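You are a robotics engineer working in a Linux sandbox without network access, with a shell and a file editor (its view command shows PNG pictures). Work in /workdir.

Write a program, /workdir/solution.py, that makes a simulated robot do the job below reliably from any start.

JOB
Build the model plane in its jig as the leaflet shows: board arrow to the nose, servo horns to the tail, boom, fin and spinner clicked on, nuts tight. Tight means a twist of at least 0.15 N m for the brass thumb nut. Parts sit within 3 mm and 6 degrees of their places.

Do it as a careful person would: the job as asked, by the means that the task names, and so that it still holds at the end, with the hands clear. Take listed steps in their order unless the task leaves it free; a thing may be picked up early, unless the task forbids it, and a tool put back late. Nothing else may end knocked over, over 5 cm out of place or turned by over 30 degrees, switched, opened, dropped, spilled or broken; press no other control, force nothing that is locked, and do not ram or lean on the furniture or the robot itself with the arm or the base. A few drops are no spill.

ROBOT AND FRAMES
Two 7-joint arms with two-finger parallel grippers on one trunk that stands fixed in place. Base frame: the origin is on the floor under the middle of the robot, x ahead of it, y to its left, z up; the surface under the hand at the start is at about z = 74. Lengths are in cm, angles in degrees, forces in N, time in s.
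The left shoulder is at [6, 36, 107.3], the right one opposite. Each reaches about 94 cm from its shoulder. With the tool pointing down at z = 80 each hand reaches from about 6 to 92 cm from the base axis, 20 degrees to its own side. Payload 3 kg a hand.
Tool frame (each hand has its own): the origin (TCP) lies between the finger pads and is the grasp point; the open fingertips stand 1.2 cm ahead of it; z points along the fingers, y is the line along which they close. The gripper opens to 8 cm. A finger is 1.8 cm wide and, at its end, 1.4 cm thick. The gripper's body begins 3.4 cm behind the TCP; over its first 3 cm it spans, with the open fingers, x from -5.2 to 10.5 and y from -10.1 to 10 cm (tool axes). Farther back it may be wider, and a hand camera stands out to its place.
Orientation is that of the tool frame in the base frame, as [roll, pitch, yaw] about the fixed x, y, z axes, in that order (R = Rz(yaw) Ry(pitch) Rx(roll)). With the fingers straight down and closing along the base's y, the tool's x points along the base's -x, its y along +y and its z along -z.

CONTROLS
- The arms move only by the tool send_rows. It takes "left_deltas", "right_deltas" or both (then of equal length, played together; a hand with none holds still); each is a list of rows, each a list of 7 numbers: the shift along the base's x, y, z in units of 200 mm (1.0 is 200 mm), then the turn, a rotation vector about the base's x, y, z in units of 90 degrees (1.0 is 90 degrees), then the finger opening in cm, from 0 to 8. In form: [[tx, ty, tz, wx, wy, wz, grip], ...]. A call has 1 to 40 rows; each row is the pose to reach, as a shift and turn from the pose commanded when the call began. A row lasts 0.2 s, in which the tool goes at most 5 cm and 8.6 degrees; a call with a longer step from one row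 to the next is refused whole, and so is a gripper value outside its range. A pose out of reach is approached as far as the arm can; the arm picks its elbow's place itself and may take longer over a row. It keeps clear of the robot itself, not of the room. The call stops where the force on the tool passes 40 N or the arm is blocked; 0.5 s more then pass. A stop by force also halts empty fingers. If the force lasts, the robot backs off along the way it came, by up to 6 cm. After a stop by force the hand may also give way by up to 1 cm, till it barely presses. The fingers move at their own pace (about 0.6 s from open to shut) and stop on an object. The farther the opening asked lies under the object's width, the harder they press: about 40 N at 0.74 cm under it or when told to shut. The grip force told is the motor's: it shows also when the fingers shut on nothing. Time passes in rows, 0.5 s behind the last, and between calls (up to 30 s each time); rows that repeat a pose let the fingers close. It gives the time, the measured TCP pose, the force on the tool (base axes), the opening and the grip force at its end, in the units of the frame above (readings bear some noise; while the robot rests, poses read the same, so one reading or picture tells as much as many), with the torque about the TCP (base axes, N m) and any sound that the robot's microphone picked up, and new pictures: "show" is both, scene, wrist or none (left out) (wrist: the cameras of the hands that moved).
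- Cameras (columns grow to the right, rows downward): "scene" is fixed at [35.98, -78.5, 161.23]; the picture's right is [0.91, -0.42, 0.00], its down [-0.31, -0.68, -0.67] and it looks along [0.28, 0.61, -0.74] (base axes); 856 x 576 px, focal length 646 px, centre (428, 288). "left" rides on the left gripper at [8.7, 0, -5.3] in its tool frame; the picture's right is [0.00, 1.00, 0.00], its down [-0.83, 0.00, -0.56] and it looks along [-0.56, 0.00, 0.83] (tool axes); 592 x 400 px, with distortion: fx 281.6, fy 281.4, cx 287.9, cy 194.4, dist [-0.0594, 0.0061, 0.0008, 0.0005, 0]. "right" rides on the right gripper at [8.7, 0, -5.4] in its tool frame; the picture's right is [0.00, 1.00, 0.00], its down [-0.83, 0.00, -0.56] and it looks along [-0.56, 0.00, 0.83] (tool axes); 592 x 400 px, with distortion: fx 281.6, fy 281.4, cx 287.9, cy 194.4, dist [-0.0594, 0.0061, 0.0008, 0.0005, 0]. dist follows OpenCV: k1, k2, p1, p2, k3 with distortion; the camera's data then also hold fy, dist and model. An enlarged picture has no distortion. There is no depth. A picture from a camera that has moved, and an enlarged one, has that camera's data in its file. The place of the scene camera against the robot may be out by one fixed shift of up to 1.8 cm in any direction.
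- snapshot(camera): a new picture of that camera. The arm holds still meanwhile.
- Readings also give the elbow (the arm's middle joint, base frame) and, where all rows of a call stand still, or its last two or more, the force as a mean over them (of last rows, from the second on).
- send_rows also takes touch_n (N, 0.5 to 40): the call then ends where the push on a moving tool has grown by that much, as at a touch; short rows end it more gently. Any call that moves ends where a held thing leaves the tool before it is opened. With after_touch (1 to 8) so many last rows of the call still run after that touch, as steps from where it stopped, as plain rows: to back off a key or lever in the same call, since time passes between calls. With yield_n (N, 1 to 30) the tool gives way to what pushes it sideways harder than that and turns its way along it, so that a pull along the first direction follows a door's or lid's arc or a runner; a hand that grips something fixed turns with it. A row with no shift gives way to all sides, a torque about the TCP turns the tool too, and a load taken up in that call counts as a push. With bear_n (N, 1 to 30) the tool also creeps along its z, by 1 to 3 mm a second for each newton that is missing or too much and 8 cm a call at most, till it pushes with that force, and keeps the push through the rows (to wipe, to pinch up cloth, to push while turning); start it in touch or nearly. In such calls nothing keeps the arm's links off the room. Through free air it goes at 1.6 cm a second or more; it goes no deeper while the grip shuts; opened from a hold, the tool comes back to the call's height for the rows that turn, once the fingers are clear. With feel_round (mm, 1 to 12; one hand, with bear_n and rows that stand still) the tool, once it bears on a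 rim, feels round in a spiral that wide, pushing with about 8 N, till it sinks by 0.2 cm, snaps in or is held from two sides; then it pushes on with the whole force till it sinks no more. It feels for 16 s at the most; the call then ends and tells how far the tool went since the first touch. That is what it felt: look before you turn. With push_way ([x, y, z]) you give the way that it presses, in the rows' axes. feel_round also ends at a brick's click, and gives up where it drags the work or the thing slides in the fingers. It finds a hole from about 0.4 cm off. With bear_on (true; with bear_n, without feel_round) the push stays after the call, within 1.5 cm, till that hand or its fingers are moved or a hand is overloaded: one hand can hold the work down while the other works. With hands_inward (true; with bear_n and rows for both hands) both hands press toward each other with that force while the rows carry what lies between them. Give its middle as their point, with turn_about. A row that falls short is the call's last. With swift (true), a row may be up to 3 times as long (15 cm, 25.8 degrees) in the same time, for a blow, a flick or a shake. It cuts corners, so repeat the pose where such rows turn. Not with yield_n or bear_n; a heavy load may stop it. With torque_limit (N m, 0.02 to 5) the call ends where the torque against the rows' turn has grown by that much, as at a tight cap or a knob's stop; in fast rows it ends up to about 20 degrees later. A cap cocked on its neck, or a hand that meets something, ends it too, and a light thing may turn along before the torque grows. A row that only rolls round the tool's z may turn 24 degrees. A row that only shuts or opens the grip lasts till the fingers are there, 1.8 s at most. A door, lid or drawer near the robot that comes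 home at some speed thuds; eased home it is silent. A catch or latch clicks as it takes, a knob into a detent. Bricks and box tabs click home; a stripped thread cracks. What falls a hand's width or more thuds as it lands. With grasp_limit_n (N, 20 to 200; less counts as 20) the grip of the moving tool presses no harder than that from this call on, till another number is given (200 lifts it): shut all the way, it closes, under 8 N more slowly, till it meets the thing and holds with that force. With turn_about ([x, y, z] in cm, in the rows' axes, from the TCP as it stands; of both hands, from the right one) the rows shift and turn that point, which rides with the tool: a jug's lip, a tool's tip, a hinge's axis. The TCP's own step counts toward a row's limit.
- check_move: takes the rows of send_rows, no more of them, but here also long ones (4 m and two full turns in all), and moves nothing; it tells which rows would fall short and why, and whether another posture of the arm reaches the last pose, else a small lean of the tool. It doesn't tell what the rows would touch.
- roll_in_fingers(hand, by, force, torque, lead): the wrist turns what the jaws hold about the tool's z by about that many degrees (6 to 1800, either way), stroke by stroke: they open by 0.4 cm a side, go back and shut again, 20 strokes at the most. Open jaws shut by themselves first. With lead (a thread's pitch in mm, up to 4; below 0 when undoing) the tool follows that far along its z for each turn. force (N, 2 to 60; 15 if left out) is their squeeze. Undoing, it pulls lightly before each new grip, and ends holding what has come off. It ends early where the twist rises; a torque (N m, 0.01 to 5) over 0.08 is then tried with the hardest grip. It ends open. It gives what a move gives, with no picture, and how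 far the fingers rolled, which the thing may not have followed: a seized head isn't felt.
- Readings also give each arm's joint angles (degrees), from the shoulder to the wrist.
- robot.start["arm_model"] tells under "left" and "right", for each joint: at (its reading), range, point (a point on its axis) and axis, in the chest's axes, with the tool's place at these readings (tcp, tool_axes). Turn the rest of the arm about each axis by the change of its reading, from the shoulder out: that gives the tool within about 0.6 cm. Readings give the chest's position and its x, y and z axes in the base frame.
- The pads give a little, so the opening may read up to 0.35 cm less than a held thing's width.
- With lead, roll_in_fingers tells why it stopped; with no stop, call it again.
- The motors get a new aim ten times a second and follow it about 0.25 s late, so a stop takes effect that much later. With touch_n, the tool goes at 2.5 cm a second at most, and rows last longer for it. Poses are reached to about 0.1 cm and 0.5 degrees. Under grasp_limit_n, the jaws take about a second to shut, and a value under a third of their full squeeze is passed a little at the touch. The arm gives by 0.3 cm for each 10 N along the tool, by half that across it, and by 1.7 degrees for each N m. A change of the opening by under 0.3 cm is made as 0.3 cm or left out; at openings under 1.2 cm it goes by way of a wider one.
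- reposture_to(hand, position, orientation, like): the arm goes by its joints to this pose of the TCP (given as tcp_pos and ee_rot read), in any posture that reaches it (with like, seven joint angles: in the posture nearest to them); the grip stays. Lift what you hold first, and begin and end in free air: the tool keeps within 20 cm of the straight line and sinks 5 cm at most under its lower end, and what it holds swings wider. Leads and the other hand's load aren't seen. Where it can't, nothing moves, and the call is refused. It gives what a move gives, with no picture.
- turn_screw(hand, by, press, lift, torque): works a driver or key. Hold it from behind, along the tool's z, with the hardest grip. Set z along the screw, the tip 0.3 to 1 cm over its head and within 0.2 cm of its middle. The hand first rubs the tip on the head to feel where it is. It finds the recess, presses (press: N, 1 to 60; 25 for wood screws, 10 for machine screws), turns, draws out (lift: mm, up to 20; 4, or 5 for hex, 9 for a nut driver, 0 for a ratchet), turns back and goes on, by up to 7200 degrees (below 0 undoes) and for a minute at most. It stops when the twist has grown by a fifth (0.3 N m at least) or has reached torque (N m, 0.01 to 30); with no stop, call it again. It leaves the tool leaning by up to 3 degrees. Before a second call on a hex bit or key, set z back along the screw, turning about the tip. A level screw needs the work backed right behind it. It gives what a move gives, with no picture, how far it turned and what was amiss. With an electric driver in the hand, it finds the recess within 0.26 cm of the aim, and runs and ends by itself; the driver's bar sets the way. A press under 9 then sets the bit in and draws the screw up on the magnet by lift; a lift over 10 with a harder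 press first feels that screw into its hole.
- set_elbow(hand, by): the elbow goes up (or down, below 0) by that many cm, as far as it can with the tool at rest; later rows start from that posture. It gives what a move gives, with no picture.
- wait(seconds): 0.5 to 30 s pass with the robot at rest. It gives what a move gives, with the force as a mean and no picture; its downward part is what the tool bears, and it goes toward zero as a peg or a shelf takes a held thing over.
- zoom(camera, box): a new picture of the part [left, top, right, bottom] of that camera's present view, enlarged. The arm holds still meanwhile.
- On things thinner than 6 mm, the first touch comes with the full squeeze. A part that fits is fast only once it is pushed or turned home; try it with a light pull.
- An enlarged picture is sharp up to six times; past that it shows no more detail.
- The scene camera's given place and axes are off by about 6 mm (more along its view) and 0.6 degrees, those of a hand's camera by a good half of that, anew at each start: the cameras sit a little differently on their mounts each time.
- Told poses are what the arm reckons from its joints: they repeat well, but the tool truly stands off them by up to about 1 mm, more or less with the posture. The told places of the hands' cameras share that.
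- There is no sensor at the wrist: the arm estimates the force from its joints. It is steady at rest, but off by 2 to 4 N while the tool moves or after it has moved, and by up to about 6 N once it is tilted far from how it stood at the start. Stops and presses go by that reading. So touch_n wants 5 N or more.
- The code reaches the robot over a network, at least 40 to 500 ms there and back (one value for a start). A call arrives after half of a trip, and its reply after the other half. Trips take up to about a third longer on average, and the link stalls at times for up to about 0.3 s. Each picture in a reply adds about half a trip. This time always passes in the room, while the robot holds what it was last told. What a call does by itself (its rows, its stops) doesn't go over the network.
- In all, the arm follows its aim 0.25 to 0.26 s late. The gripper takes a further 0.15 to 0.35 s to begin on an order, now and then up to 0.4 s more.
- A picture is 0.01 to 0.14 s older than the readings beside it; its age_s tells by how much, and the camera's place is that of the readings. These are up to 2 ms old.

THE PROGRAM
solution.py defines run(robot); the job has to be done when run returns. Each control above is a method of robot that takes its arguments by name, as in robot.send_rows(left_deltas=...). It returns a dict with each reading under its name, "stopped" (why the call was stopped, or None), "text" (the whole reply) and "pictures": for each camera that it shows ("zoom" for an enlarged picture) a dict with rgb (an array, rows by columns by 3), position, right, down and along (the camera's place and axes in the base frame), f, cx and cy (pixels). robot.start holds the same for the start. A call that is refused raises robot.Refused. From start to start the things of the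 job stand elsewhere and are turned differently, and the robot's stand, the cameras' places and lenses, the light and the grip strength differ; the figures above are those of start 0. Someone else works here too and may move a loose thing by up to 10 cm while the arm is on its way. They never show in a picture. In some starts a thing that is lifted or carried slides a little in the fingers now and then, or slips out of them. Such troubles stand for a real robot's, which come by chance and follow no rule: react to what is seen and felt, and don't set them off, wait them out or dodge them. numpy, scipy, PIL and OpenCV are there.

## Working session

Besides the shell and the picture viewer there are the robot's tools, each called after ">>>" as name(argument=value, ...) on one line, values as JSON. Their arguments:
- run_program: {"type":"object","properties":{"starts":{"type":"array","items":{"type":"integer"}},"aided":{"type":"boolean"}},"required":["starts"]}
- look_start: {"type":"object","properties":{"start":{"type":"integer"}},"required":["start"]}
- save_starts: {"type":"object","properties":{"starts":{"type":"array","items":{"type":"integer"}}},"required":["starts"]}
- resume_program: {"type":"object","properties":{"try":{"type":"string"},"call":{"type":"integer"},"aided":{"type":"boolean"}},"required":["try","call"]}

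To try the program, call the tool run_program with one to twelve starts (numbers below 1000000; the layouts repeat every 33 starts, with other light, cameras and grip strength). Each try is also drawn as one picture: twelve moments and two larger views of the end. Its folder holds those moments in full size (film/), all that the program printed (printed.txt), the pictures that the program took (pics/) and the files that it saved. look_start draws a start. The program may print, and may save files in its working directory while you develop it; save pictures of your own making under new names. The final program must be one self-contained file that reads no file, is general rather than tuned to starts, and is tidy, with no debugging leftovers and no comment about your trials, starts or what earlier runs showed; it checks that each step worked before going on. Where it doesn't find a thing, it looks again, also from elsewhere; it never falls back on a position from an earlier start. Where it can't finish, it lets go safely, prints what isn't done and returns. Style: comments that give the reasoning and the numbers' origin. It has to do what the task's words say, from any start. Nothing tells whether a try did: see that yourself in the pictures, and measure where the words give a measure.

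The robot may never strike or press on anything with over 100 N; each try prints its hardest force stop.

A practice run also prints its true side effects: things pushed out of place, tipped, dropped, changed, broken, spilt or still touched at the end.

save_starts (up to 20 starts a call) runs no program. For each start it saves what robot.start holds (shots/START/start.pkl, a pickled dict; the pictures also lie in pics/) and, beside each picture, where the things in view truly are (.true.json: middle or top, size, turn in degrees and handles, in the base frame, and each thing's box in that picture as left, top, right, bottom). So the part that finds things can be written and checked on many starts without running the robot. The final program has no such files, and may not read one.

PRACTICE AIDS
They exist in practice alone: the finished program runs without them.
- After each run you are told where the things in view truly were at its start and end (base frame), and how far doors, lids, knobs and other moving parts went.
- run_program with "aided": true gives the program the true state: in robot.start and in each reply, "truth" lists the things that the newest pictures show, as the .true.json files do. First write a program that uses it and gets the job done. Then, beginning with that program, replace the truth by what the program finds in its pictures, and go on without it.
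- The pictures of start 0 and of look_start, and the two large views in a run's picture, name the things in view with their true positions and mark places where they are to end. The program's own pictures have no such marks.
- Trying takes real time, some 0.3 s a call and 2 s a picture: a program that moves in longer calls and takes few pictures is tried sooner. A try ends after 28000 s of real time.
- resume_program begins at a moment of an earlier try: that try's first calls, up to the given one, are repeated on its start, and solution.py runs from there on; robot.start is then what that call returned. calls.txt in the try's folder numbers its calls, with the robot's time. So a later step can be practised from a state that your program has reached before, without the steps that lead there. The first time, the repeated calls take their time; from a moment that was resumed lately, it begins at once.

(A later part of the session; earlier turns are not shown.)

```bash
cd /workdir; cat src/a_geom.py src/b_kit.py src/c_vision.py
```

```text
import heapq
import itertools
import time
from functools import cached_property

import cv2
import numpy as np
from scipy.spatial import ConvexHull, cKDTree
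from scipy.spatial.transform import Rotation

# ----------------------------------------------------------------------------------------------
# Poses and shapes.  Lengths are in cm, angles in degrees, poses are 4 x 4 matrices.
# ----------------------------------------------------------------------------------------------

X, Y, Z = np.eye(3)


def unit(v):
    v = np.asarray(v, float)
    return v / (np.linalg.norm(v, axis=-1, keepdims=True) + 1e-12)


def rotation(vector):
    """Rotation matrix of a rotation vector in radians."""
    return cv2.Rodrigues(np.asarray(vector, float))[0]


def spin(axis, angles):
    """Rotation matrices about one axis, for an array of angles in radians."""
    K = np.cross(np.eye(3), axis)
    return np.eye(3) + np.sin(angles)[..., None, None] * K + (1 - np.cos(angles))[..., None, None] * (K @ K)


def rotvec(R):
    return Rotation.from_matrix(R[:3, :3]).as_rotvec()


def shift(x=0.0, y=0.0, z=0.0):
    T = np.eye(4)
    T[:3, 3] = x, y, z
    return T


def turn(axis, degrees):
    T = np.eye(4)
    T[:3, :3] = rotation(np.asarray(axis, float) * np.radians(degrees))
    return T


def pose(R, p):
    T = np.eye(4)
    T[:3, :3], T[:3, 3] = R[:3, :3], p
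    return T


def inv(T):
    return pose(T[:3, :3].T, -T[:3, :3].T @ T[:3, 3])


def apply(T, points):
    return np.asarray(points, float) @ T[:3, :3].T + T[:3, 3]


def nudge(v):
    """The pose for six numbers: a shift, then a rotation vector in radians."""
    return pose(rotation(v[3:]), v[:3])


def angle_between(A, B):
    return np.degrees(np.arccos(np.clip((np.trace(A[:3, :3].T @ B[:3, :3]) - 1) / 2, -1, 1)))


def blend(A, B, s):
    """The pose that lies the fraction s of the way from A to B."""
    return pose(rotation(s * rotvec(B[:3, :3] @ A[:3, :3].T)) @ A[:3, :3], A[:3, 3] + s * (B[:3, 3] - A[:3, 3]))


def ring(x, y, z, r, n=32):
    a = np.arange(n) * 2 * np.pi / n
    return np.c_[x + r * np.cos(a), y + r * np.sin(a), np.full(n, z)]


class Solid:
    """A convex body, given by its corners, with the name of its colour."""

    def __init__(self, points, paint, traced=True):
        self.hull = ConvexHull(np.asarray(points, float))
        self.points = self.hull.points[self.hull.vertices]
        _, first, self.face = np.unique(self.hull.equations.round(4) + 0.0, axis=0, return_index=True,
                                        return_inverse=True)
        self.planes = self.hull.equations[first]
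        self.paint, self.traced = paint, traced

    def edges(self):
        """Each edge as its two ends and the normals of the two faces that meet in it."""
        hull, face = self.hull, self.face.ravel()
        for i, neighbours in enumerate(hull.neighbors):
            for k, j in enumerate(neighbours):
                if i < j and face[i] != face[j]:
                    a, b = hull.points[np.delete(hull.simplices[i], k)]
                    yield a, b, hull.equations[i, :3], hull.equations[j, :3]


def box(x0, x1, y0, y1, z0, z1, paint, radius=0.0, traced=True):
    """A block, with its edges rounded to that radius."""
    if not radius:
        return Solid(list(itertools.product((x0, x1), (y0, y1), (z0, z1))), paint, traced)
    low, high = np.minimum([x0, y0, z0], [x1, y1, z1]), np.maximum([x0, y0, z0], [x1, y1, z1])
    octant = unit([v for v in itertools.product(range(5), repeat=3) if sum(v) == 4])
    signs = np.array(list(itertools.product((-1, 1), repeat=3)))
    return Solid(np.vstack([np.where(s > 0, high - radius, low + radius) + radius * s * octant for s in signs]),
                 paint, traced)


def lathe(x, y, profile, paint, n=32, frame=None, traced=True):
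    """A round body about an upright axis, from (height, radius) pairs."""
    points = np.vstack([ring(x, y, z, r, n) for z, r in profile])
    return Solid(points if frame is None else apply(frame, points), paint, traced)


def slab(outline, z0, z1, paint, frame=None, traced=True):
    points = np.array([(x, y, z) for x, y in outline for z in (z0, z1)], float)
    return Solid(points if frame is None else apply(frame, points), paint, traced)


def mark(outline, z, paint, frame=None, up=1):
    """A flat patch on a face: a label, a stripe or the mouth of a hole."""
    points = np.array([(p[0], p[1], z) for p in outline], float)
    frame = np.eye(4) if frame is None else frame
    return apply(frame, points), up * frame[:3, 2], paint


def hole(x, y, z, r, frame=None, up=1):
    return mark(ring(x, y, z, r, 20), z, "hole", frame, up)


def rectangle(x0, x1, y0, y1):
    return [(x0, y0), (x1, y0), (x1, y1), (x0, y1)]


class Shape:
    """A thing made of convex solids and flat marks, with its edges cut into short pieces."""

    def __init__(self, solids, marks=(), step=0.08, slack=0.03):
        self.solids, self.marks, self.slack = list(solids), list(marks), slack
        self.planes = np.vstack([s.planes for s in self.solids])
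        self.starts = np.cumsum([0] + [len(s.planes) for s in self.solids[:-1]])
        self.points = np.vstack([s.points for s in self.solids])
        low, high = self.points.min(0), self.points.max(0)
        self.middle, self.size = (low + high) / 2, high - low
        self.radius = np.linalg.norm(self.points - self.middle, axis=1).max()
        edges = [(*e, i) for i, s in enumerate(self.solids) if s.traced for e in s.edges()]
        edges += [(a, b, normal, normal, -1) for points, normal, _ in self.marks
                  for a, b in zip(points, np.roll(points, 1, 0))]
        self.at = np.zeros((0, 3))
        if edges:
            self._cut(*(np.array(column) for column in zip(*edges)), step)

    def _cut(self, a, b, n1, n2, owner, step):
        length = np.linalg.norm(b - a, axis=1)
        count = np.ceil(length / step).astype(int)
        i = np.repeat(np.arange(len(a)), count)
        s = (np.arange(len(i)) - np.repeat(np.cumsum(count) - count, count) + 0.5) / count[i]
        at, n1, n2 = a[i] + s[:, None] * (b - a)[i], n1[i], n2[i]
        # Where another solid lies on one of its faces, an edge is a seam or a soft inner corner.
        seam = (self.depth(at + 0.004 * n1 - 0.004 * unit(n2 - n1 * np.sum(n1 * n2, 1, keepdims=True))) > 0) \
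            | (self.depth(at + 0.004 * n2 - 0.004 * unit(n1 - n2 * np.sum(n1 * n2, 1, keepdims=True))) > 0)
        keep = ~seam
        self.at, self.n1, self.n2, i = at[keep], n1[keep], n2[keep], i[keep]
        self.along, self.length, self.owner = unit(b - a)[i], (length / count)[i], owner[i]
        # Faces that meet at under 28 degrees stand for a curved surface: only its outline shows.
        self.smooth = (np.sum(self.n1 * self.n2, 1) > 0.88) & (self.owner >= 0)

    def surface(self, spacing):
        """Points strewn evenly over the outside, with their normals and paints."""
        points, normals, paints = [], [], []
        for solid in self.solids:
            a, b, c = solid.hull.points[solid.hull.simplices].transpose(1, 0, 2)
            area = np.cumsum(np.linalg.norm(np.cross(b - a, c - a), axis=1)) / 2
            k = np.arange(np.ceil(area[-1] / spacing ** 2)) + 0.5
            i = np.searchsorted(area, k / len(k) * area[-1])
            # Steps by the powers of the plastic number fill a square without clumps.
            uv = k[:, None] * (0.754878, 0.569840) % 1
            uv = np.where(uv.sum(1, keepdims=True) > 1, 1 - uv, uv)
            points.append(a[i] + uv[:, :1] * (b - a)[i] + uv[:, 1:] * (c - a)[i])
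            normals.append(solid.hull.equations[i, :3])
            paints += [solid.paint] * len(i)
        points, normals, paints = np.vstack(points), np.vstack(normals), np.array(paints, object)
        for outline, normal, paint in self.marks:
            flat = np.delete(np.arange(3), np.abs(normal).argmax())
            for i in np.flatnonzero((np.abs((points - outline[0]) @ normal) < 0.01) & (normals @ normal > 0.9)):
                if cv2.pointPolygonTest(outline[:, flat].astype(np.float32), tuple(points[i, flat]), False) >= 0:
                    paints[i] = paint
        outside = self.depth(points + 0.02 * normals) < 0
        return points[outside], normals[outside], paints[outside]

    @cached_property
    def cloud(self):
        """Points on faces and edges, close enough that no corner of a finger slips far between them."""
        points = np.vstack([self.points, self.at, self.surface(max(0.3, self.radius / 40))[0]])
        return points[np.unique(np.floor(points / 0.3), axis=0, return_index=True)[1]]

    def depth(self, points):
        """How deep each point lies in the shape; negative outside, and then never an overestimate of the gap."""
        out = np.empty(len(points))
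        for k in range(0, len(points), 2000):
            heights = points[k:k + 2000] @ self.planes[:, :3].T + self.planes[:, 3]
            out[k:k + 2000] = -np.maximum.reduceat(heights, self.starts, axis=1).min(1)
        return out

    def hides(self, eye, points, grown=-0.012):
        """Which points the shape, grown by that much, hides from the eye (all in the shape's frame)."""
        rays = points - eye
        s = np.clip((self.middle - eye) @ rays.T / np.sum(rays * rays, 1), 0, 1)
        near = np.flatnonzero(np.linalg.norm(eye + s[:, None] * rays - self.middle, axis=1) < self.radius + grown + 0.1)
        hidden = np.zeros(len(points), bool)
        if len(near):
            slope = (rays[near] @ self.planes[:, :3].T).astype(np.float32)
            slope[slope == 0] = 1e-9
            t = -(self.planes[:, :3] @ eye + self.planes[:, 3] - grown).astype(np.float32) / slope
            enter = np.maximum.reduceat(np.where(slope < 0, t, 0), self.starts, axis=1)
            leave = np.minimum.reduceat(np.where(slope > 0, t, 1), self.starts, axis=1)
            hidden[near] = (np.maximum(enter, 0) < np.minimum(leave, 1)).any(1)
        return hidden


# ----------------------------------------------------------------------------------------------
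# The kit.  All sizes were measured by fitting these shapes to enlarged pictures from several sides.
# The plane's frame has its origin on the table under the tray's middle, x to the nose, y to port.
# A part's own axes are the plane's when it is mounted; motor, propeller and spinner have z along the shaft.
# ----------------------------------------------------------------------------------------------

SIDES = (-1, 1)
FLOOR, PAD_TOP, SHAFT_Z = 6.85, 7.325, 8.75


def peg(x, y, r, z0, z1, paint="white"):
    return lathe(x, y, [(z0, r), (z1 - 0.15, r), (z1, r - 0.1)], paint, 16)


def disc(z0, z1, r, chamfer, paint):
    return lathe(0, 0, [(z0, r - chamfer), (z0 + chamfer, r), (z1 - chamfer, r), (z1, r - chamfer)], paint)


def pocket(x, y, a, b, top):
    """Four walls with a lead-in, round an opening of half sizes a and b."""
    walls = []
    for k in range(4):
        near, wide = (a, b + 0.27) if k % 2 == 0 else (b, a)
        section = ((near, FLOOR), (near + 0.27, FLOOR), (near + 0.27, top), (near + 0.12, top), (near, top - 0.19))
        walls.append(Solid(apply(shift(x, y) @ turn(Z, 90 * k), [(u, v, z) for v in (-wide, wide) for u, z in section]),
                           "white"))
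    return walls


def fuselage_shape():
    solids = [box(-12.9, 12.9, -4.4, 4.4, 6.58, FLOOR, "white", traced=False),
              box(-17.4, -13, -1.2, 1.2, 6.58, PAD_TOP, "white"),
              box(13, 16, -2.3, 2.3, 6.58, FLOOR, "white"),
              box(14.83, 15.76, -0.69, 0.69, FLOOR, 7.32, "white"),
              box(12.7, 13, -2.0, 2.0, 9.13, 9.95, "white"),
              *pocket(-10.4, 0, 1.15, 2.05, 7.45), *pocket(9.2, 0, 3.15, 1.55, 7.65)]
    for s in SIDES:
        solids += [box(-13, 13, s * 4.22, s * 4.5, 6.58, 9.13, "white"),
                   box(s * 12.72, s * 13, -4.22, 4.22, 6.58, 9.13, "white"),
                   box(0.31, 5.5, s * 4.5, s * 6.5, 6.58, PAD_TOP, "white"),
                   box(12.7, 13.96, s * 2.0, s * 2.3, FLOOR, 9.95, "white"),
                   box(13.58, 13.96, s * 1.49, s * 2.0, FLOOR, 9.95, "white"),
                   peg(1.8, s * 1.8, 0.2, FLOOR, 9.255), peg(-1.8, s * 1.8, 0.2, FLOOR, 9.255),
                   peg(1.6, s * 5.5, 0.3, PAD_TOP, 9.3), peg(4.0, s * 5.5, 0.29, PAD_TOP, 12.16),
                   peg(-15.21 + s, 0, 0.3, PAD_TOP, 8.95), *pocket(-5.8, s * 1.7, 1.45, 0.71, 7.85)]
    return Shape(solids, step=0.12)


def jig_shape():
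    solids = [box(-30, 14, -3, 3, 0, 0.75, "wood"), box(-0.8, 2.2, -14.6, 14.6, 0, 0.74, "wood"),
              box(-29.4, -28.2, -1.6, 1.6, 0.75, 7.3, "wood"), box(-16, -14.8, -1.2, 1.2, 0.75, 6.58, "wood")]
    for s in SIDES:
        solids += [box(-0.8, 2.2, s * 13.4, s * 14.6, 0.74, 7.3, "wood"),
                   box(s * 11.6, s * 12.8, -5.2, 5.2, 0.75, 6.58, "wood")]
        for t in SIDES:
            solids += [box(s * 11.6, s * 12.8, t * 4.5, t * 5.2, 6.58, 7.66, "wood"),
                       box(s * 12.8, s * 13.6, t * 2.8, t * 4.2, 5.2, 7.66, "wood")]
    return Shape(solids, step=0.2)


def through(places, top, r):
    """Both mouths of holes that go right through."""
    return [hole(x, y, z, r, up=up) for x, y in places for z, up in ((top, 1), (0, -1))]


def sheet(root, tip, z0, z1, frame=None):
    """A cardboard panel and its black leading edge, from (trailing x, leading x, span) at root and tip."""
    (t0, l0, y0), (t1, l1, y1) = root, tip
    along = unit([l1 - l0, y1 - y0])
    inward = 0.78 * np.sign(y1 - y0) * np.array([-along[1], along[0]])
    strip = [(l0, y0), (l1, y1), tuple(np.array([l1, y1]) + inward), (l0 - 0.78 / abs(along[1]), y0)]
    marks = [mark(strip, z, "black", frame, up) for z, up in ((z1, 1), (z0, -1))]
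    return slab([(t0, y0), (l0, y0), (l1, y1), (t1, y1)], z0, z1, "card", frame), marks


def wing_shape(s, paint):
    panel, marks = sheet((-6.2, 2.65, s * 0.9), (-5.68, -0.87, s * 13.55), 0, 0.3)
    tip = [(-5.77, s * 11.22), (-1.17, s * 11.22), (-1.8, s * 13.55), (-5.68, s * 13.55)]
    return Shape([box(-2.4, 2.4, -0.9, 0.9, 0, 3.0, "grey"), panel],
                 marks + [mark(tip, 0.3, paint)] + through([(-1.2, 0), (1.2, 0)], 3.0, 0.34), step=0.12)


def tailplane_shape():
    (a, marks_a), (b, marks_b) = (sheet((-2.61, 2.66, s * 0.8), (-2.61, 0.27, s * 7.61), 0, 0.3) for s in SIDES)
    return Shape([box(-2.2, 2.2, -0.8, 0.8, 0, 1.2, "grey"), a, b],
                 marks_a + marks_b + through([(-1.2, 0), (1.2, 0)], 1.2, 0.3), step=0.1)


def fin_shape():
    panel, marks = sheet((-2.2, 2.22, 1.4), (-3.0, -0.76, 8.0), -0.15, 0.15, turn(X, 90))
    return Shape([box(-2.2, 2.2, -0.9, 0.9, 0, 1.4, "grey"), panel],
                 marks + [hole(s * 1.2, 0, 0, 0.3, up=-1) for s in SIDES])


def boom_shape():
    return Shape([box(-2, 2, -1, 1, 0, 2, "orange"), box(-11.42, -2, -0.7, 0.7, 0, 1.4, "orange"),
                  box(-15.8, -11.42, -1, 1, 0, 1.4, "orange")]
                 + [peg(-13.6 + 1.2 * s, 0, 0.25, 1.4, 3.8, "orange") for s in SIDES],
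< truncated lines 325-389 >
...18.5, 0)], -21, 21, "white", SIDEWAYS)], step=0.3)
# What may stand on the next bench, which begins 55 cm ahead of the tray's middle.
NEXT_BENCH = Shape([box(58, 80, -40, 45, 0, 7, "blue"), box(58, 80, 15, 45, 7, 28, "blue")], step=1.0)


# ----------------------------------------------------------------------------------------------
# Pictures, and fitting a shape's edges to them.
# ----------------------------------------------------------------------------------------------

TABLE = 74.0

# Colours against the bare table's (which counts as grey of value 1): hue and its tolerance in degrees,
# then the spans of saturation and value.  Taken from the parts' pixels under different lights.
PAINTS = {"white": (0, 180, -1, 0.2, 1.27, 99), "black": (0, 180, -1, 2, 0, 0.42), "slate": (0, 180, -1, 0.22, 0.25, 0.78),
          "grey": (0, 180, -1, 0.22, 0.3, 0.88), "yellow": (47, 9, 0.5, 2, 0.3, 99), "brass": (46, 10, 0.42, 2, 0.2, 99),
          "orange": (19, 8, 0.42, 2, 0.3, 99), "red": (0, 11, 0.42, 2, 0.25, 99), "card": (31, 8, 0.24, 0.54, 0.6, 99),
          "wood": (32, 10, 0.26, 0.7, 0.25, 99), "purple": (262, 20, 0.17, 2, 0.3, 99), "blue": (221, 17, 0.35, 2, 0.25, 99),
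          "mint": (135, 28, 0.11, 0.4, 0.8, 99), "green": (138, 22, 0.36, 2, 0.3, 99)}


def ramp(value, edge, width):
    return np.clip((value - edge) / width + 0.5, 0, 1)


class Camera:
    """What is known about one camera: how it sits against its told place, and how it shows the table's grey."""

    def __init__(self):
        self.error, self.cast = np.eye(4), None


class Picture:
    """One picture as from a plain pinhole camera.  T is the camera's pose: x right, y down, z ahead."""

    def __init__(self, data, camera, hand=()):
        rgb = np.ascontiguousarray(data["rgb"][:, :, :3])
        self.height, self.width = rgb.shape[:2]
        # The told centre counts from the picture's corner, OpenCV from the first pixel's middle.
        self.f, self.centre = float(data["f"]), np.array([data["cx"], data["cy"]], float) - 0.5
        if data.get("dist") is not None:
            K = np.array([[self.f, 0, self.centre[0]], [0, data.get("fy", self.f), self.centre[1]], [0, 0, 1]])
            plain = K.copy()
            plain[1, 1] = self.f
            maps = cv2.initUndistortRectifyMap(K, np.array(data["dist"], float), None, plain,
                                               (self.width, self.height), cv2.CV_32FC1)
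            rgb = cv2.remap(rgb, *maps, cv2.INTER_CUBIC, borderMode=cv2.BORDER_REPLICATE)
        self.rgb, self.camera, self.hand = rgb, camera, list(hand)
        axes = np.array([data["right"], data["down"], data["along"]], float).T
        self.told = pose(Rotation.from_matrix(axes).as_matrix(), data["position"])

    @property
    def T(self):
        return self.told @ self.camera.error

    @property
    def eye(self):
        return self.T[:3, 3]

    @cached_property
    def smooth(self):
        return cv2.GaussianBlur(self.rgb.astype(np.float32), (0, 0), 0.8)

    def scale(self, point):
        """Pixels to the cm at that point."""
        return self.f / max(apply(inv(self.T), point)[2], 3)

    def pixels(self, local):
        """Where points given in the camera's frame show."""
        return self.centre + self.f * local[..., :2] / np.maximum(local[..., 2:], 1e-3)

    def project(self, points):
        return self.pixels(apply(inv(self.T), points))

    def inside(self, uv, border=0):
        return (uv[..., 0] >= border) & (uv[..., 0] <= self.width - 1 - border) \
            & (uv[..., 1] >= border) & (uv[..., 1] <= self.height - 1 - border)

    def on_level(self, uv, z):
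        """The points at height z that show at these pixels."""
        uv = np.asarray(uv, float)
        rays = np.concatenate([(uv - self.centre) / self.f, np.ones(uv.shape[:-1] + (1,))], -1) @ self.T[:3, :3].T
        return self.eye + rays * (z - self.eye[2]) / np.minimum(rays[..., 2:], -1e-3)

    def covered(self, things, grown=0):
        """A mask of the pixels that these (shape, pose) pairs cover, grown by so many pixels."""
        mask = np.zeros((self.height, self.width), np.uint8)
        for shape, T in things:
            M = inv(self.T) @ T
            for solid in shape.solids:
                local = apply(M, solid.points)
                front, back = local[local[:, 2] >= 1], local[local[:, 2] < 1]
                if len(front):
                    # What reaches behind the camera is cut off 1 cm ahead of it.
                    cuts = front[:, None] + (back - front[:, None]) * (front[:, None, 2:] - 1) / (front[:, None, 2:] - back[:, 2:])
                    uv = self.pixels(np.vstack([front, cuts.reshape(-1, 3)]))
                    cv2.fillConvexPoly(mask, cv2.convexHull((uv * 8).astype(np.int32)), 1, cv2.LINE_8, 3)
        return cv2.dilate(mask, np.ones((2 * grown + 1,) * 2, np.uint8)) > 0

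    def paints(self, hidden):
        """For each paint, how well each pixel agrees with it (0 to 255).  Most of what isn't hidden is table."""
        rgb = cv2.GaussianBlur(self.rgb.astype(np.float32), (0, 0), 0.6) + 1
        few, bare = rgb[::6, ::6], ~hidden[::6, ::6] | hidden.all()
        if self.camera.cast is None:
            self.camera.cast = np.median(few[bare] / few[bare].mean(1, keepdims=True), axis=0)
        few = few / self.camera.cast
        bare &= np.ptp(few, axis=2) < 0.2 * few.max(2)
        # The table's brightness varies with shadows: take the median over a third of a radian round each pixel.
        level = np.where(bare, few.max(2), np.median(few.max(2)[bare]) if bare.any() else 128)
        level = cv2.medianBlur(np.clip(level, 1, 255).astype(np.uint8), int(self.f / 36) * 2 + 1)
        level = cv2.resize(level.astype(np.float32), (self.width, self.height))
        hue, saturation, value = cv2.split(cv2.cvtColor(rgb / self.camera.cast / level[..., None], cv2.COLOR_RGB2HSV))
        # A white part in the plane's shade is only brighter than that shade: what is left when spots under 3.3 cm go.
        size = int(3.3 * self.f / max(self.eye[2] - TABLE, 10))
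        shade = cv2.morphologyEx(np.where(hidden | (saturation > 0.3), 9, value), cv2.MORPH_OPEN, np.ones((size, size), np.uint8))
        values = {"white": value / np.clip(shade + 0.08, 0.5, 1)}
        return {name: (255 * ramp(tolerance, np.abs((hue - h + 180) % 360 - 180), 5 if tolerance < 180 else 1e-3)
                       * ramp(saturation, s0, 0.08) * ramp(s1, saturation, 0.08)
                       * ramp(values.get(name, value), v0, 0.15 * v0 + 1e-3) * ramp(v1, value, 0.15)).astype(np.uint8)
                for name, (h, tolerance, s0, s1, v0, v1) in PAINTS.items()}


class Trace:
    """The edges of a shape that should show in a picture, and the steps in colour found beside them.

    `reach` is how many pixels to either side are searched; `others` are (shape, pose) pairs that may hide it.
    """

    def __init__(self, picture, shape, T, reach, others=(), most=500, region=None):
        self.picture = picture
        M = inv(picture.T) @ T
        eye = inv(M)[:3, 3]
        rays = unit(eye - shape.at)
        c1, c2 = np.sum(shape.n1 * rays, 1), np.sum(shape.n2 * rays, 1)
        i = np.flatnonzero(np.where(shape.smooth, c1 * c2 < 0, np.maximum(c1, c2) > 0.1))
        if region is not None:
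            i = i[region(shape.at[i])]
        local = apply(M, shape.at[i])
        uv = picture.pixels(local)
        seen = (local[:, 2] > 1) & picture.inside(uv, 4)
        i, local, uv = i[seen], local[seen], uv[seen]
        tangent = picture.pixels(local + shape.along[i] @ M[:3, :3].T * shape.length[i, None]) - uv
        run = np.cumsum(np.linalg.norm(tangent, axis=1))
        spacing = max(2.5, run[-1] / (1.5 * most)) if len(run) else 1
        pick = np.flatnonzero(np.diff(np.floor(run / spacing), prepend=0) > 0)
        pick = pick[~shape.hides(eye, shape.at[i[pick]])]
        for other, place in [*others, *picture.hand]:
            N = inv(place) @ T
            pick = pick[~other.hides(apply(N, eye), apply(N, shape.at[i[pick]]), other.slack)]
        self.index = i[pick]
        self.at, self.uv, self.tangent = shape.at[self.index], uv[pick], unit(tangent[pick])
        self.outline = (c1 * c2)[self.index] < 0
        self.normal = self.tangent[:, ::-1] * (1, -1)
        self._search(int(np.ceil(reach)) + 1)

    def _search(self, reach, keep=4):
        n = len(self.at)
        self.offset, self.strength = np.zeros((n, keep)), np.zeros((n, keep))
        if not n:
            return
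        s = np.arange(-reach - 1, reach + 2)
        line = self.uv[:, None] + s[None, :, None] * self.normal[:, None]
        profile = sum(cv2.remap(self.picture.smooth, (line + k * self.tangent[:, None]).astype(np.float32), None,
                                cv2.INTER_LINEAR, borderMode=cv2.BORDER_REPLICATE) for k in (-1.5, 0, 1.5)) / 3
        step = np.linalg.norm(profile[:, 2:] - profile[:, :-2], axis=2) / (2 * np.sqrt(3))
        before, here, after = step[:, :-2], step[:, 1:-1], step[:, 2:]
        # A peak counts by how far it stands over its flanks, which leaves out soft shadows.
        padded = np.pad(step, ((0, 0), (3, 3)), mode="edge")
        flank = (padded[:, 1:-7] + padded[:, 7:-1]) / 2
        peak = np.where((here >= before) & (here > after), np.maximum(here - 0.7 * flank, 0), 0)
        best = np.argsort(-peak, axis=1)[:, :keep]
        fine = 0.5 * (before - after) / np.minimum(before - 2 * here + after, -1e-6)
        rows = np.arange(n)[:, None]
        self.offset[:, :best.shape[1]] = best - (reach - 1) + np.clip(fine[rows, best], -0.5, 0.5)
        # Grain gives steps of under 1 grey level a pixel; from about 4 on, a step is surely an edge.
        self.strength[:, :best.shape[1]] = peak[rows, best] ** 2 / (peak[rows, best] ** 2 + 2.0 ** 2)

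    def misfit(self, M, sigma):
        """For the shape at pose M in the camera's frame: each point's distance to its edge in pixels,
        how much to trust that, and the distance's derivative by the point's place in the camera's frame."""
        local = apply(M, self.at)
        moved = np.sum((self.picture.pixels(local) - self.uv) * self.normal, 1)
        gaps = self.offset - moved[:, None]
        chance = self.strength * np.exp(-0.5 * (gaps / sigma) ** 2)
        total = chance.sum(1)
        gap = (chance * gaps).sum(1) / (total + 1e-12)
        scale = self.picture.f / local[:, 2:]
        slope = np.c_[self.normal * scale, -np.sum(self.normal * local[:, :2], 1, keepdims=True) * scale / local[:, 2:]]
        return gap, total / (total + 0.25), slope

    def support(self, M, sigma=1.0):
        """For each point, how surely an edge lies within about sigma pixels of it (0 to 1)."""
        moved = np.sum((self.picture.pixels(apply(M, self.at)) - self.uv) * self.normal, 1)
        return (self.strength * np.exp(-0.5 * ((self.offset - moved[:, None]) / sigma) ** 2)).max(1)


class Fit:
    """A shape's pose, moved so that its edges fall on those in the pictures.

    `spread` says how far off the pose T may be: three shifts and three angles, in `axes`, about `pivot`.
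    `slack` is how far beside each edge to search (cm).  Afterwards `T` is the pose, `moved` the nudge that led
    to it, `covariance` that nudge's, and `support` the share of the `count` edge points that were found.
    """

    def __init__(self, shape, T, pictures, spread, slack, axes=np.eye(4), pivot=None, others=(), region=None):
        middle = apply(T, shape.middle) if pivot is None else pivot
        spread = np.r_[spread[:3], np.radians(spread[3:])]
        self.T, self.frame, self.moved, self.covariance = T, pose(axes, middle), np.zeros(6), np.diag(spread ** 2)
        self.support, self.count = 0.0, 0
        reach = slack
        while True:
            traces = [Trace(p, shape, self.T, min(reach * p.scale(middle) + 2, 70), others, region=region) for p in pictures]
            traces = [t for t in traces if len(t.at) >= 8]
            if not traces:
                return
            # The shapes are right to about 0.15 mm, and no edge is found to better than a pixel.
            floor = [max(1.0, 0.015 * t.picture.scale(middle)) for t in traces]
            sigmas = [max(low, reach * t.picture.scale(middle) / 3) for low, t in zip(floor, traces)]
            if reach == slack:
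                self.moved = self._guess(traces, sigmas, spread, slack)
                sigmas = [max(low, sigma / 2) for low, sigma in zip(floor, sigmas)]
            for _ in range(5):
                self.T = self.frame @ nudge(self.moved) @ inv(self.frame) @ T
                H, b = np.diag(spread ** -2), -self.moved / spread ** 2
                for t, sigma in zip(traces, sigmas):
                    gap, trust, J = self._slopes(t, sigma)
                    # Errors along an edge go together: a picture is worth some 40 separate measurements.
                    weight = trust * min(1, 40 / len(gap)) / (sigma / 2) ** 2
                    # An outline that is 0.06 mm too wide all round shows just like one that is nearer.
                    swell = np.sum(unit(t.uv - t.uv.mean(0)) * t.normal, 1) * 0.006 * t.picture.scale(middle)
                    pull = (J - np.outer(swell, (swell * weight) @ J) / (swell ** 2 @ weight + 1)).T * weight
                    H, b = H + pull @ J, b + pull @ gap
                self.moved += np.linalg.solve(H, b)
            self.T = self.frame @ nudge(self.moved) @ inv(self.frame) @ T
            if reach < slack and sigmas == floor:
                break
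            reach /= 2.5
        found = np.concatenate([t.support(inv(t.picture.T) @ self.T, 1.3 * sigma) for t, sigma in zip(traces, sigmas)])
        self.support, self.count, self.covariance = found.mean(), len(found), np.linalg.inv(H)

    def _slopes(self, trace, sigma):
        to_camera = inv(trace.picture.T)
        gap, trust, slope = trace.misfit(to_camera @ self.T, sigma)
        slope = slope @ (to_camera @ self.frame)[:3, :3]
        return gap, trust, np.c_[slope, np.cross(apply(inv(self.frame) @ self.T, trace.at) - self.moved[:3], slope)]

    def _guess(self, traces, sigmas, spread, slack):
        """The best of many trial nudges, lest an edge be drawn to its neighbour."""
        lever = np.linalg.norm(apply(inv(self.frame) @ self.T, traces[0].at), axis=1).mean()
        size = np.minimum(spread, slack / 2 / np.array([1, 1, 1, lever, lever, lever]))
        draws = size * np.random.default_rng(0).normal(size=(600, 6)) * np.linspace(0, 1.2, 600)[:, None] ** 0.5
        score = -0.5 * np.sum((draws / spread) ** 2, 1)
        for t, sigma in zip(traces, sigmas):
            few = slice(None, None, len(t.at) // 150 + 1)
            moved = draws @ self._slopes(t, sigma)[2][few].T
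            near = t.strength[few] * np.exp(-2 * ((t.offset[few] - moved[..., None]) / sigma) ** 2)
            score += near.max(2).mean(1) * min(len(t.at), 100)
        return draws[score.argmax()]
```

```bash
cd /workdir; (cat dev/surveys.txt | head -3; cat dev/k5.py); sed -n 98,170p src/b_kit.py; cat src/d_find.py
```

```text
017_start0
018_start3
030_start34
"locate on recorded surveys against the truth of save_starts; rewrites state.pkl"
exec(open('/workdir/dev/lib.py').read())
import re
NAME={'servo':'tail servo','receiver':'purple receiver','battery':'yellow battery','spacer':'blue spacer','board':'controller board','boom':'tail boom','tailplane':'cardboard tailplane','fin':'cardboard fin','bridge':'wing bridge','thumb nut':'brass thumb nut','motor':'red motor','propeller':'small propeller'}
def truth(n):
    out={}
    for f in glob.glob(f'/workdir/shots/{n%33}/pics/*.true.json'):
        d=json.load(open(f)); d=d['things'] if isinstance(d,dict) else d
        for t in d:
            m=[v for k,v in t.items() if k=='centre']
            if m: out[t['name'],tuple(m[0])]=t
    return out
for r in sys.argv[1:]:
    t0=time.time(); b,first,P=survey_of(r); lines=[]; b.log=lambda *a:lines.append(' '.join(map(str,a))); b.plane=b.find_jig(first); b.calibrate(P); b.leaflet=b.find_leaflet(P); b.locate(b.parts,P)
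    tr=truth(int(r.split('start')[1])); bad=[]
    for p in b.parts:
        if p.T is None: bad.append(p.kind.name+' MISSING'); continue
        c=[np.array(m) for (n,m) in tr if n==NAME.get(p.kind.name,p.kind.name) or p.kind.name in n]; m=apply(p.T,p.shape.middle)
        d=min([np.linalg.norm((x-m)[:2]) for x in c],default=-1)
        if d>.6 and (len(c)>=sum(q.kind is p.kind for q in b.parts)): bad.append('%s %.1f'%(p.kind.name,d))
    print(r,'%.0fs'%(time.time()-t0),bad,flush=True); open(rundir(r)+'/locate.txt','w').write('\n'.join(lines))
    pickle.dump(dict(plane=b.plane,leaflet=b.leaflet,cams=[(a.camera.error,a.camera.cast) for a in b.arms],parts=[p.T for p in b.parts]),open(rundir(r)+'/state.pkl','wb'))
    return Shape([box(-2, 2, -1, 1, 0, 2, "orange"), box(-11.42, -2, -0.7, 0.7, 0, 1.4, "orange"),
                  box(-15.8, -11.42, -1, 1, 0, 1.4, "orange")]
                 + [peg(-13.6 + 1.2 * s, 0, 0.25, 1.4, 3.8, "orange") for s in SIDES],
                 through([(-1, 0), (1, 0)], 2, 0.34), step=0.1)


def board_shape():
    arrow = [(-0.18, -0.3), (0.92, -0.3), (0.92, -0.9), (2.32, 0), (0.92, 0.9), (0.92, 0.3), (-0.18, 0.3)]
    return Shape([box(-2.5, 2.5, -2.5, 2.5, 0, 0.16, "mint"), box(-1.7, -0.5, -0.6, 0.6, 0.16, 0.28, "black")]
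                 + [box(-1.1, 1.1, s * 2.0, s * 2.5, 0.16, 1.1, "black") for s in SIDES],
                 [mark(arrow, 0.16, "red")] + through([(1.8 * s, 1.8 * t) for s in SIDES for t in SIDES], 0.16, 0.255))


def servo_shape():
    return Shape([box(-1.4, 1.4, -0.65, 0.65, 0, 2.6, "slate"), box(-1.95, 1.95, -0.64, 0.64, 1.85, 2.05, "slate"),
                  lathe(-0.7, 0, [(2.6, 0.62), (3.0, 0.62)], "slate"), lathe(0.1, 0, [(2.6, 0.3), (2.9, 0.3)], "slate"),
                  lathe(-0.7, 0, [(3.0, 0.45), (3.58, 0.45)], "white"), box(-2.48, -0.7, -0.28, 0.28, 3.36, 3.55, "white")],
                 [mark(rectangle(-1, 1, 0.6, 1.5), s * 0.65, "white", turn(X, 90), s) for s in SIDES], step=0.06)


def motor_shape():
    return Shape([box(-1.9, 1.9, -1.9, 1.9, 0, 0.4, "black"), lathe(0, 0, [(0.4, 1.4), (2.82, 1.4), (3.0, 1.2)], "red"),
                  lathe(0, 0, [(3.0, 0.6), (3.35, 0.6)], "steel"), peg(0, 0, 0.25, 3.35, 5.48, "steel")])


def propeller_shape():
    # Stations along a blade: radius, half chord, and how far the twist lifts one edge.
    stations = [(0.65, 0.4, 0.18), (1.6, 0.6, 0.27), (2.8, 0.82, 0.34), (4.0, 0.85, 0.29), (5.3, 0.74, 0.21),
                (6.5, 0.55, 0.13), (7.1, 0.39, 0.07), (7.58, 0.1, 0.02)]
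    solids = [lathe(0, 0, [(0, 0.75), (1, 0.75)], "black")]
    for s in SIDES:
        solids += [Solid([(s * x, s * e * w, 0.52 + e * lift + t) for x, w, lift in pair for e in SIDES
                          for t in (-0.03, 0.03)], "yellow" if pair[0][0] > 6 else "black")
                   for pair in zip(stations, stations[1:])]
    return Shape(solids, through([(0, 0)], 1, 0.29))


def spinner_shape():
    profile = [(0, 1.1), (1.16, 1.1), (1.7, 1.01), (2.2, 0.8), (2.6, 0.52), (2.8, 0.28), (2.88, 0.05)]
    return Shape([lathe(0, 0, profile, "white")], [hole(0, 0, 0, 0.29, up=-1)], step=0.05)


def nut_shape():
    return Shape([disc(0.35, 1.3, 1.2, 0.05, "brass"), lathe(0, 0, [(0, 0.7), (0.35, 0.7)], "brass")],
                 through([(0, 0)], 1.3, 0.387), step=0.05)


def spacer_shape():
    return Shape([disc(0, 1.3, 0.6, 0.05, "blue")], through([(0, 0)], 1.3, 0.286), step=0.04)


def battery_shape():
    return Shape([box(-3.1, 3.1, -1.5, 1.5, 0, 2.2, "yellow", 0.25)],
                 [mark(rectangle(-2.22, 2.22, -1.11, 1.11), 2.2, "label")])


def receiver_shape():
    return Shape([box(-1.1, 1.1, -2, 2, 0, 1.8, "purple", 0.15)])


def bridge_shape():
    return Shape([box(-1.3, 1.3, -6.7, 6.7, 0, 0.79, "orange")], through([(0, -5.5), (0, 5.5)], 0.79, 0.36))


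FUSELAGE, JIG = fuselage_shape(), jig_shape()
SIDEWAYS = turn(Z, 90) @ turn(X, 90)
# The leaflet is an A3 sheet that leans back by 32 degrees on a stand; its origin is the middle of its foot.
LEAFLET = Shape([slab([(0, 0), (15.74, 25.19), (18.5, 0)], -21, 21, "white", SIDEWAYS)], step=0.3)
# What may stand on the next bench, which begins 55 cm ahead of the tray's middle.
NEXT_BENCH = Shape([box(58, 80, -40, 45, 0, 7, "blue"), box(58, 80, 15, 45, 7, 28, "blue")], step=1.0)


# ----------------------------------------------------------------------------------------------
# Finding things by their colours.
# ----------------------------------------------------------------------------------------------

class View:
    """A picture's colours, with the pixels struck out that known things cover."""

    def __init__(self, picture, known):
        self.picture = picture
        self.hidden = picture.covered([*known, *picture.hand], 2)
        self.paints = np.array(list(picture.paints(self.hidden).values()))

    def strike(self, shape, T):
        self.hidden |= self.picture.covered([(shape, T)], 2)

    def sample(self, paint, points):
        """How well the pixels at these points agree with the paints of these numbers, and whether they are in view."""
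        T = self.picture.T.astype(points.dtype)
        uv = self.picture.pixels((points - T[:3, 3]) @ T[:3, :3])
        inside = self.picture.inside(uv)
        u, v = np.where(inside, np.moveaxis(uv, -1, 0) + 0.5, 0).astype(int)
        seen = inside & ~self.hidden[v, u]
        return seen * self.paints[paint, v, u] / np.float32(255), seen

    def blobs(self, paint, z, area):
        """The patches of that paint, taken to lie at height z: how unlike the area (cm2) each is, and its middle."""
        mask = (self.paints[list(PAINTS).index(paint)] > 127) & ~self.hidden
        _, _, stats, centres = cv2.connectedComponentsWithStats(mask.astype(np.uint8))
        points = self.picture.on_level(centres[1:], z)
        depth = np.maximum(apply(inv(self.picture.T), points)[:, 2], 1)
        unlike = np.abs(np.log(stats[1:, cv2.CC_STAT_AREA] * (depth / self.picture.f) ** 2 / area))
        return [blob for blob in zip(unlike, points) if blob[0] < 2.3]


class Pattern:
    """Coloured spots on a shape in one way of lying, to be laid over views.  It is anchored at the middle of its
    `key` paint, or of the patch on one `side` where that paint shows as two."""

    def __init__(self, shape, rest, key, spots=350, side=0):
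        area = sum(solid.hull.area for solid in shape.solids)
        points, normals, paints = shape.surface(np.sqrt(area / spots))
        sky = apply(inv(rest), [*ring(0, 0, 40, 28, 6), (0, 0, 50)])
        open_sky = np.mean([~shape.hides(eye, points + 0.02 * normals) for eye in sky], 0)
        points, normals = apply(rest, points), normals @ rest[:3, :3].T
        keep = np.array([paint in PAINTS for paint in paints]) & (open_sky > 0.2)
        self.points, self.normals = points[keep], normals[keep]
        self.paint = np.array([list(PAINTS).index(paint) for paint in paints[keep]])
        # Open faces show their paint best, and a small patch of another paint tells more than its size.
        self.weight = open_sky[keep] ** 2
        self.weight /= np.sqrt(np.bincount(self.paint, self.weight))[self.paint]
        self.weight /= self.weight.sum()
        keyed = (paints[keep] == key) * (np.clip(self.normals[:, 2], 0, 1) + 0.1) * open_sky[keep] \
            * (side * self.points[:, 1] >= 0)
        self.shape, self.rest, self.key, self.shows = shape, rest, key, keyed.any()
        if self.shows:
            self.anchor, self.area = keyed @ self.points / keyed.sum(), keyed.sum() * area / spots

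    def placed(self, x, y, z, yaw):
        return shift(x, y, z) @ turn(Z, np.degrees(yaw)) @ shift(*-self.anchor[:2]) @ self.rest

    def agreement(self, views, trials, z):
        """For rows of (x, y, yaw): the weight of the spots that show their paint, and of those that show at all."""
        R = spin(Z, trials[:, 2]).astype(np.float32)
        points = (self.points - (*self.anchor[:2], -z)).astype(np.float32) @ R.swapaxes(1, 2)
        points[..., :2] += trials[:, None, :2]
        normals = self.normals.astype(np.float32) @ R.swapaxes(1, 2)
        right, seen = np.zeros((2, len(trials)))
        for view in views:
            facing = (normals @ unit(view.picture.eye - points.mean(1)).astype(np.float32)[..., None])[..., 0]
            weight = self.weight * np.maximum(facing, 0)
            agree, shows = view.sample(self.paint, points)
            right += np.sum(weight * agree, 1)
            seen += np.sum(weight * shows, 1)
        return right, seen

    def search(self, views, seed, z, yaws):
        """The best places near the seed, each turned another way: (merit, share of the spots that agree, pose)."""
        at = np.r_[seed[:2], z + self.anchor[2]]
        views = [v for v in views if v.picture.inside(v.picture.project(at), -40)]
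        trials = np.c_[np.tile(seed[:2], (len(yaws), 1)), yaws]
        right, seen = self.agreement(views, trials, z)
        merit = right - 0.5 * seen
        peaks = np.flatnonzero((merit >= np.roll(merit, 1)) & (merit >= np.roll(merit, -1)) & (right > 0.3 * seen))
        steps = np.array(list(itertools.product((0, -1, 1), repeat=3)), float)
        radius = np.linalg.norm(self.points - self.anchor, axis=1).max()
        found = []
        for best in trials[peaks[np.argsort(-merit[peaks])[:3]]]:
            for step in min(0.25 * radius, 1.2) * np.array([1, 1, 0.7, 0.5, 0.3, 0.2, 0.1]):
                near = best + steps * (step, step, step / radius)
                right, seen = self.agreement(views, near, z)
                i = np.argmax(right - 0.5 * seen)
                best = near[i]
            found.append((right[i] - 0.5 * seen[i], right[i] / (seen[i] + 0.03), self.placed(*best[:2], z, best[2])))
        return found


def candidates(patterns, views, z, allowed):
    """Places on the level z where one of the patterns fits the views, best first."""
    found = []
    for pattern in patterns:
        seeds = []
        blobs = [blob for view in views for blob in view.blobs(pattern.key, z + pattern.anchor[2], pattern.area)]
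        for _, point in sorted(blobs, key=lambda blob: blob[0]):
            if allowed(point) and all(np.linalg.norm(point - seed) > 0.5 + 0.2 * pattern.shape.radius for seed in seeds):
                seeds.append(point)
        for seed in seeds[:12]:
            found += pattern.search(views, seed, z, np.radians(np.arange(0, 360, 10)))
    return sorted(found, key=lambda f: -f[0])
```

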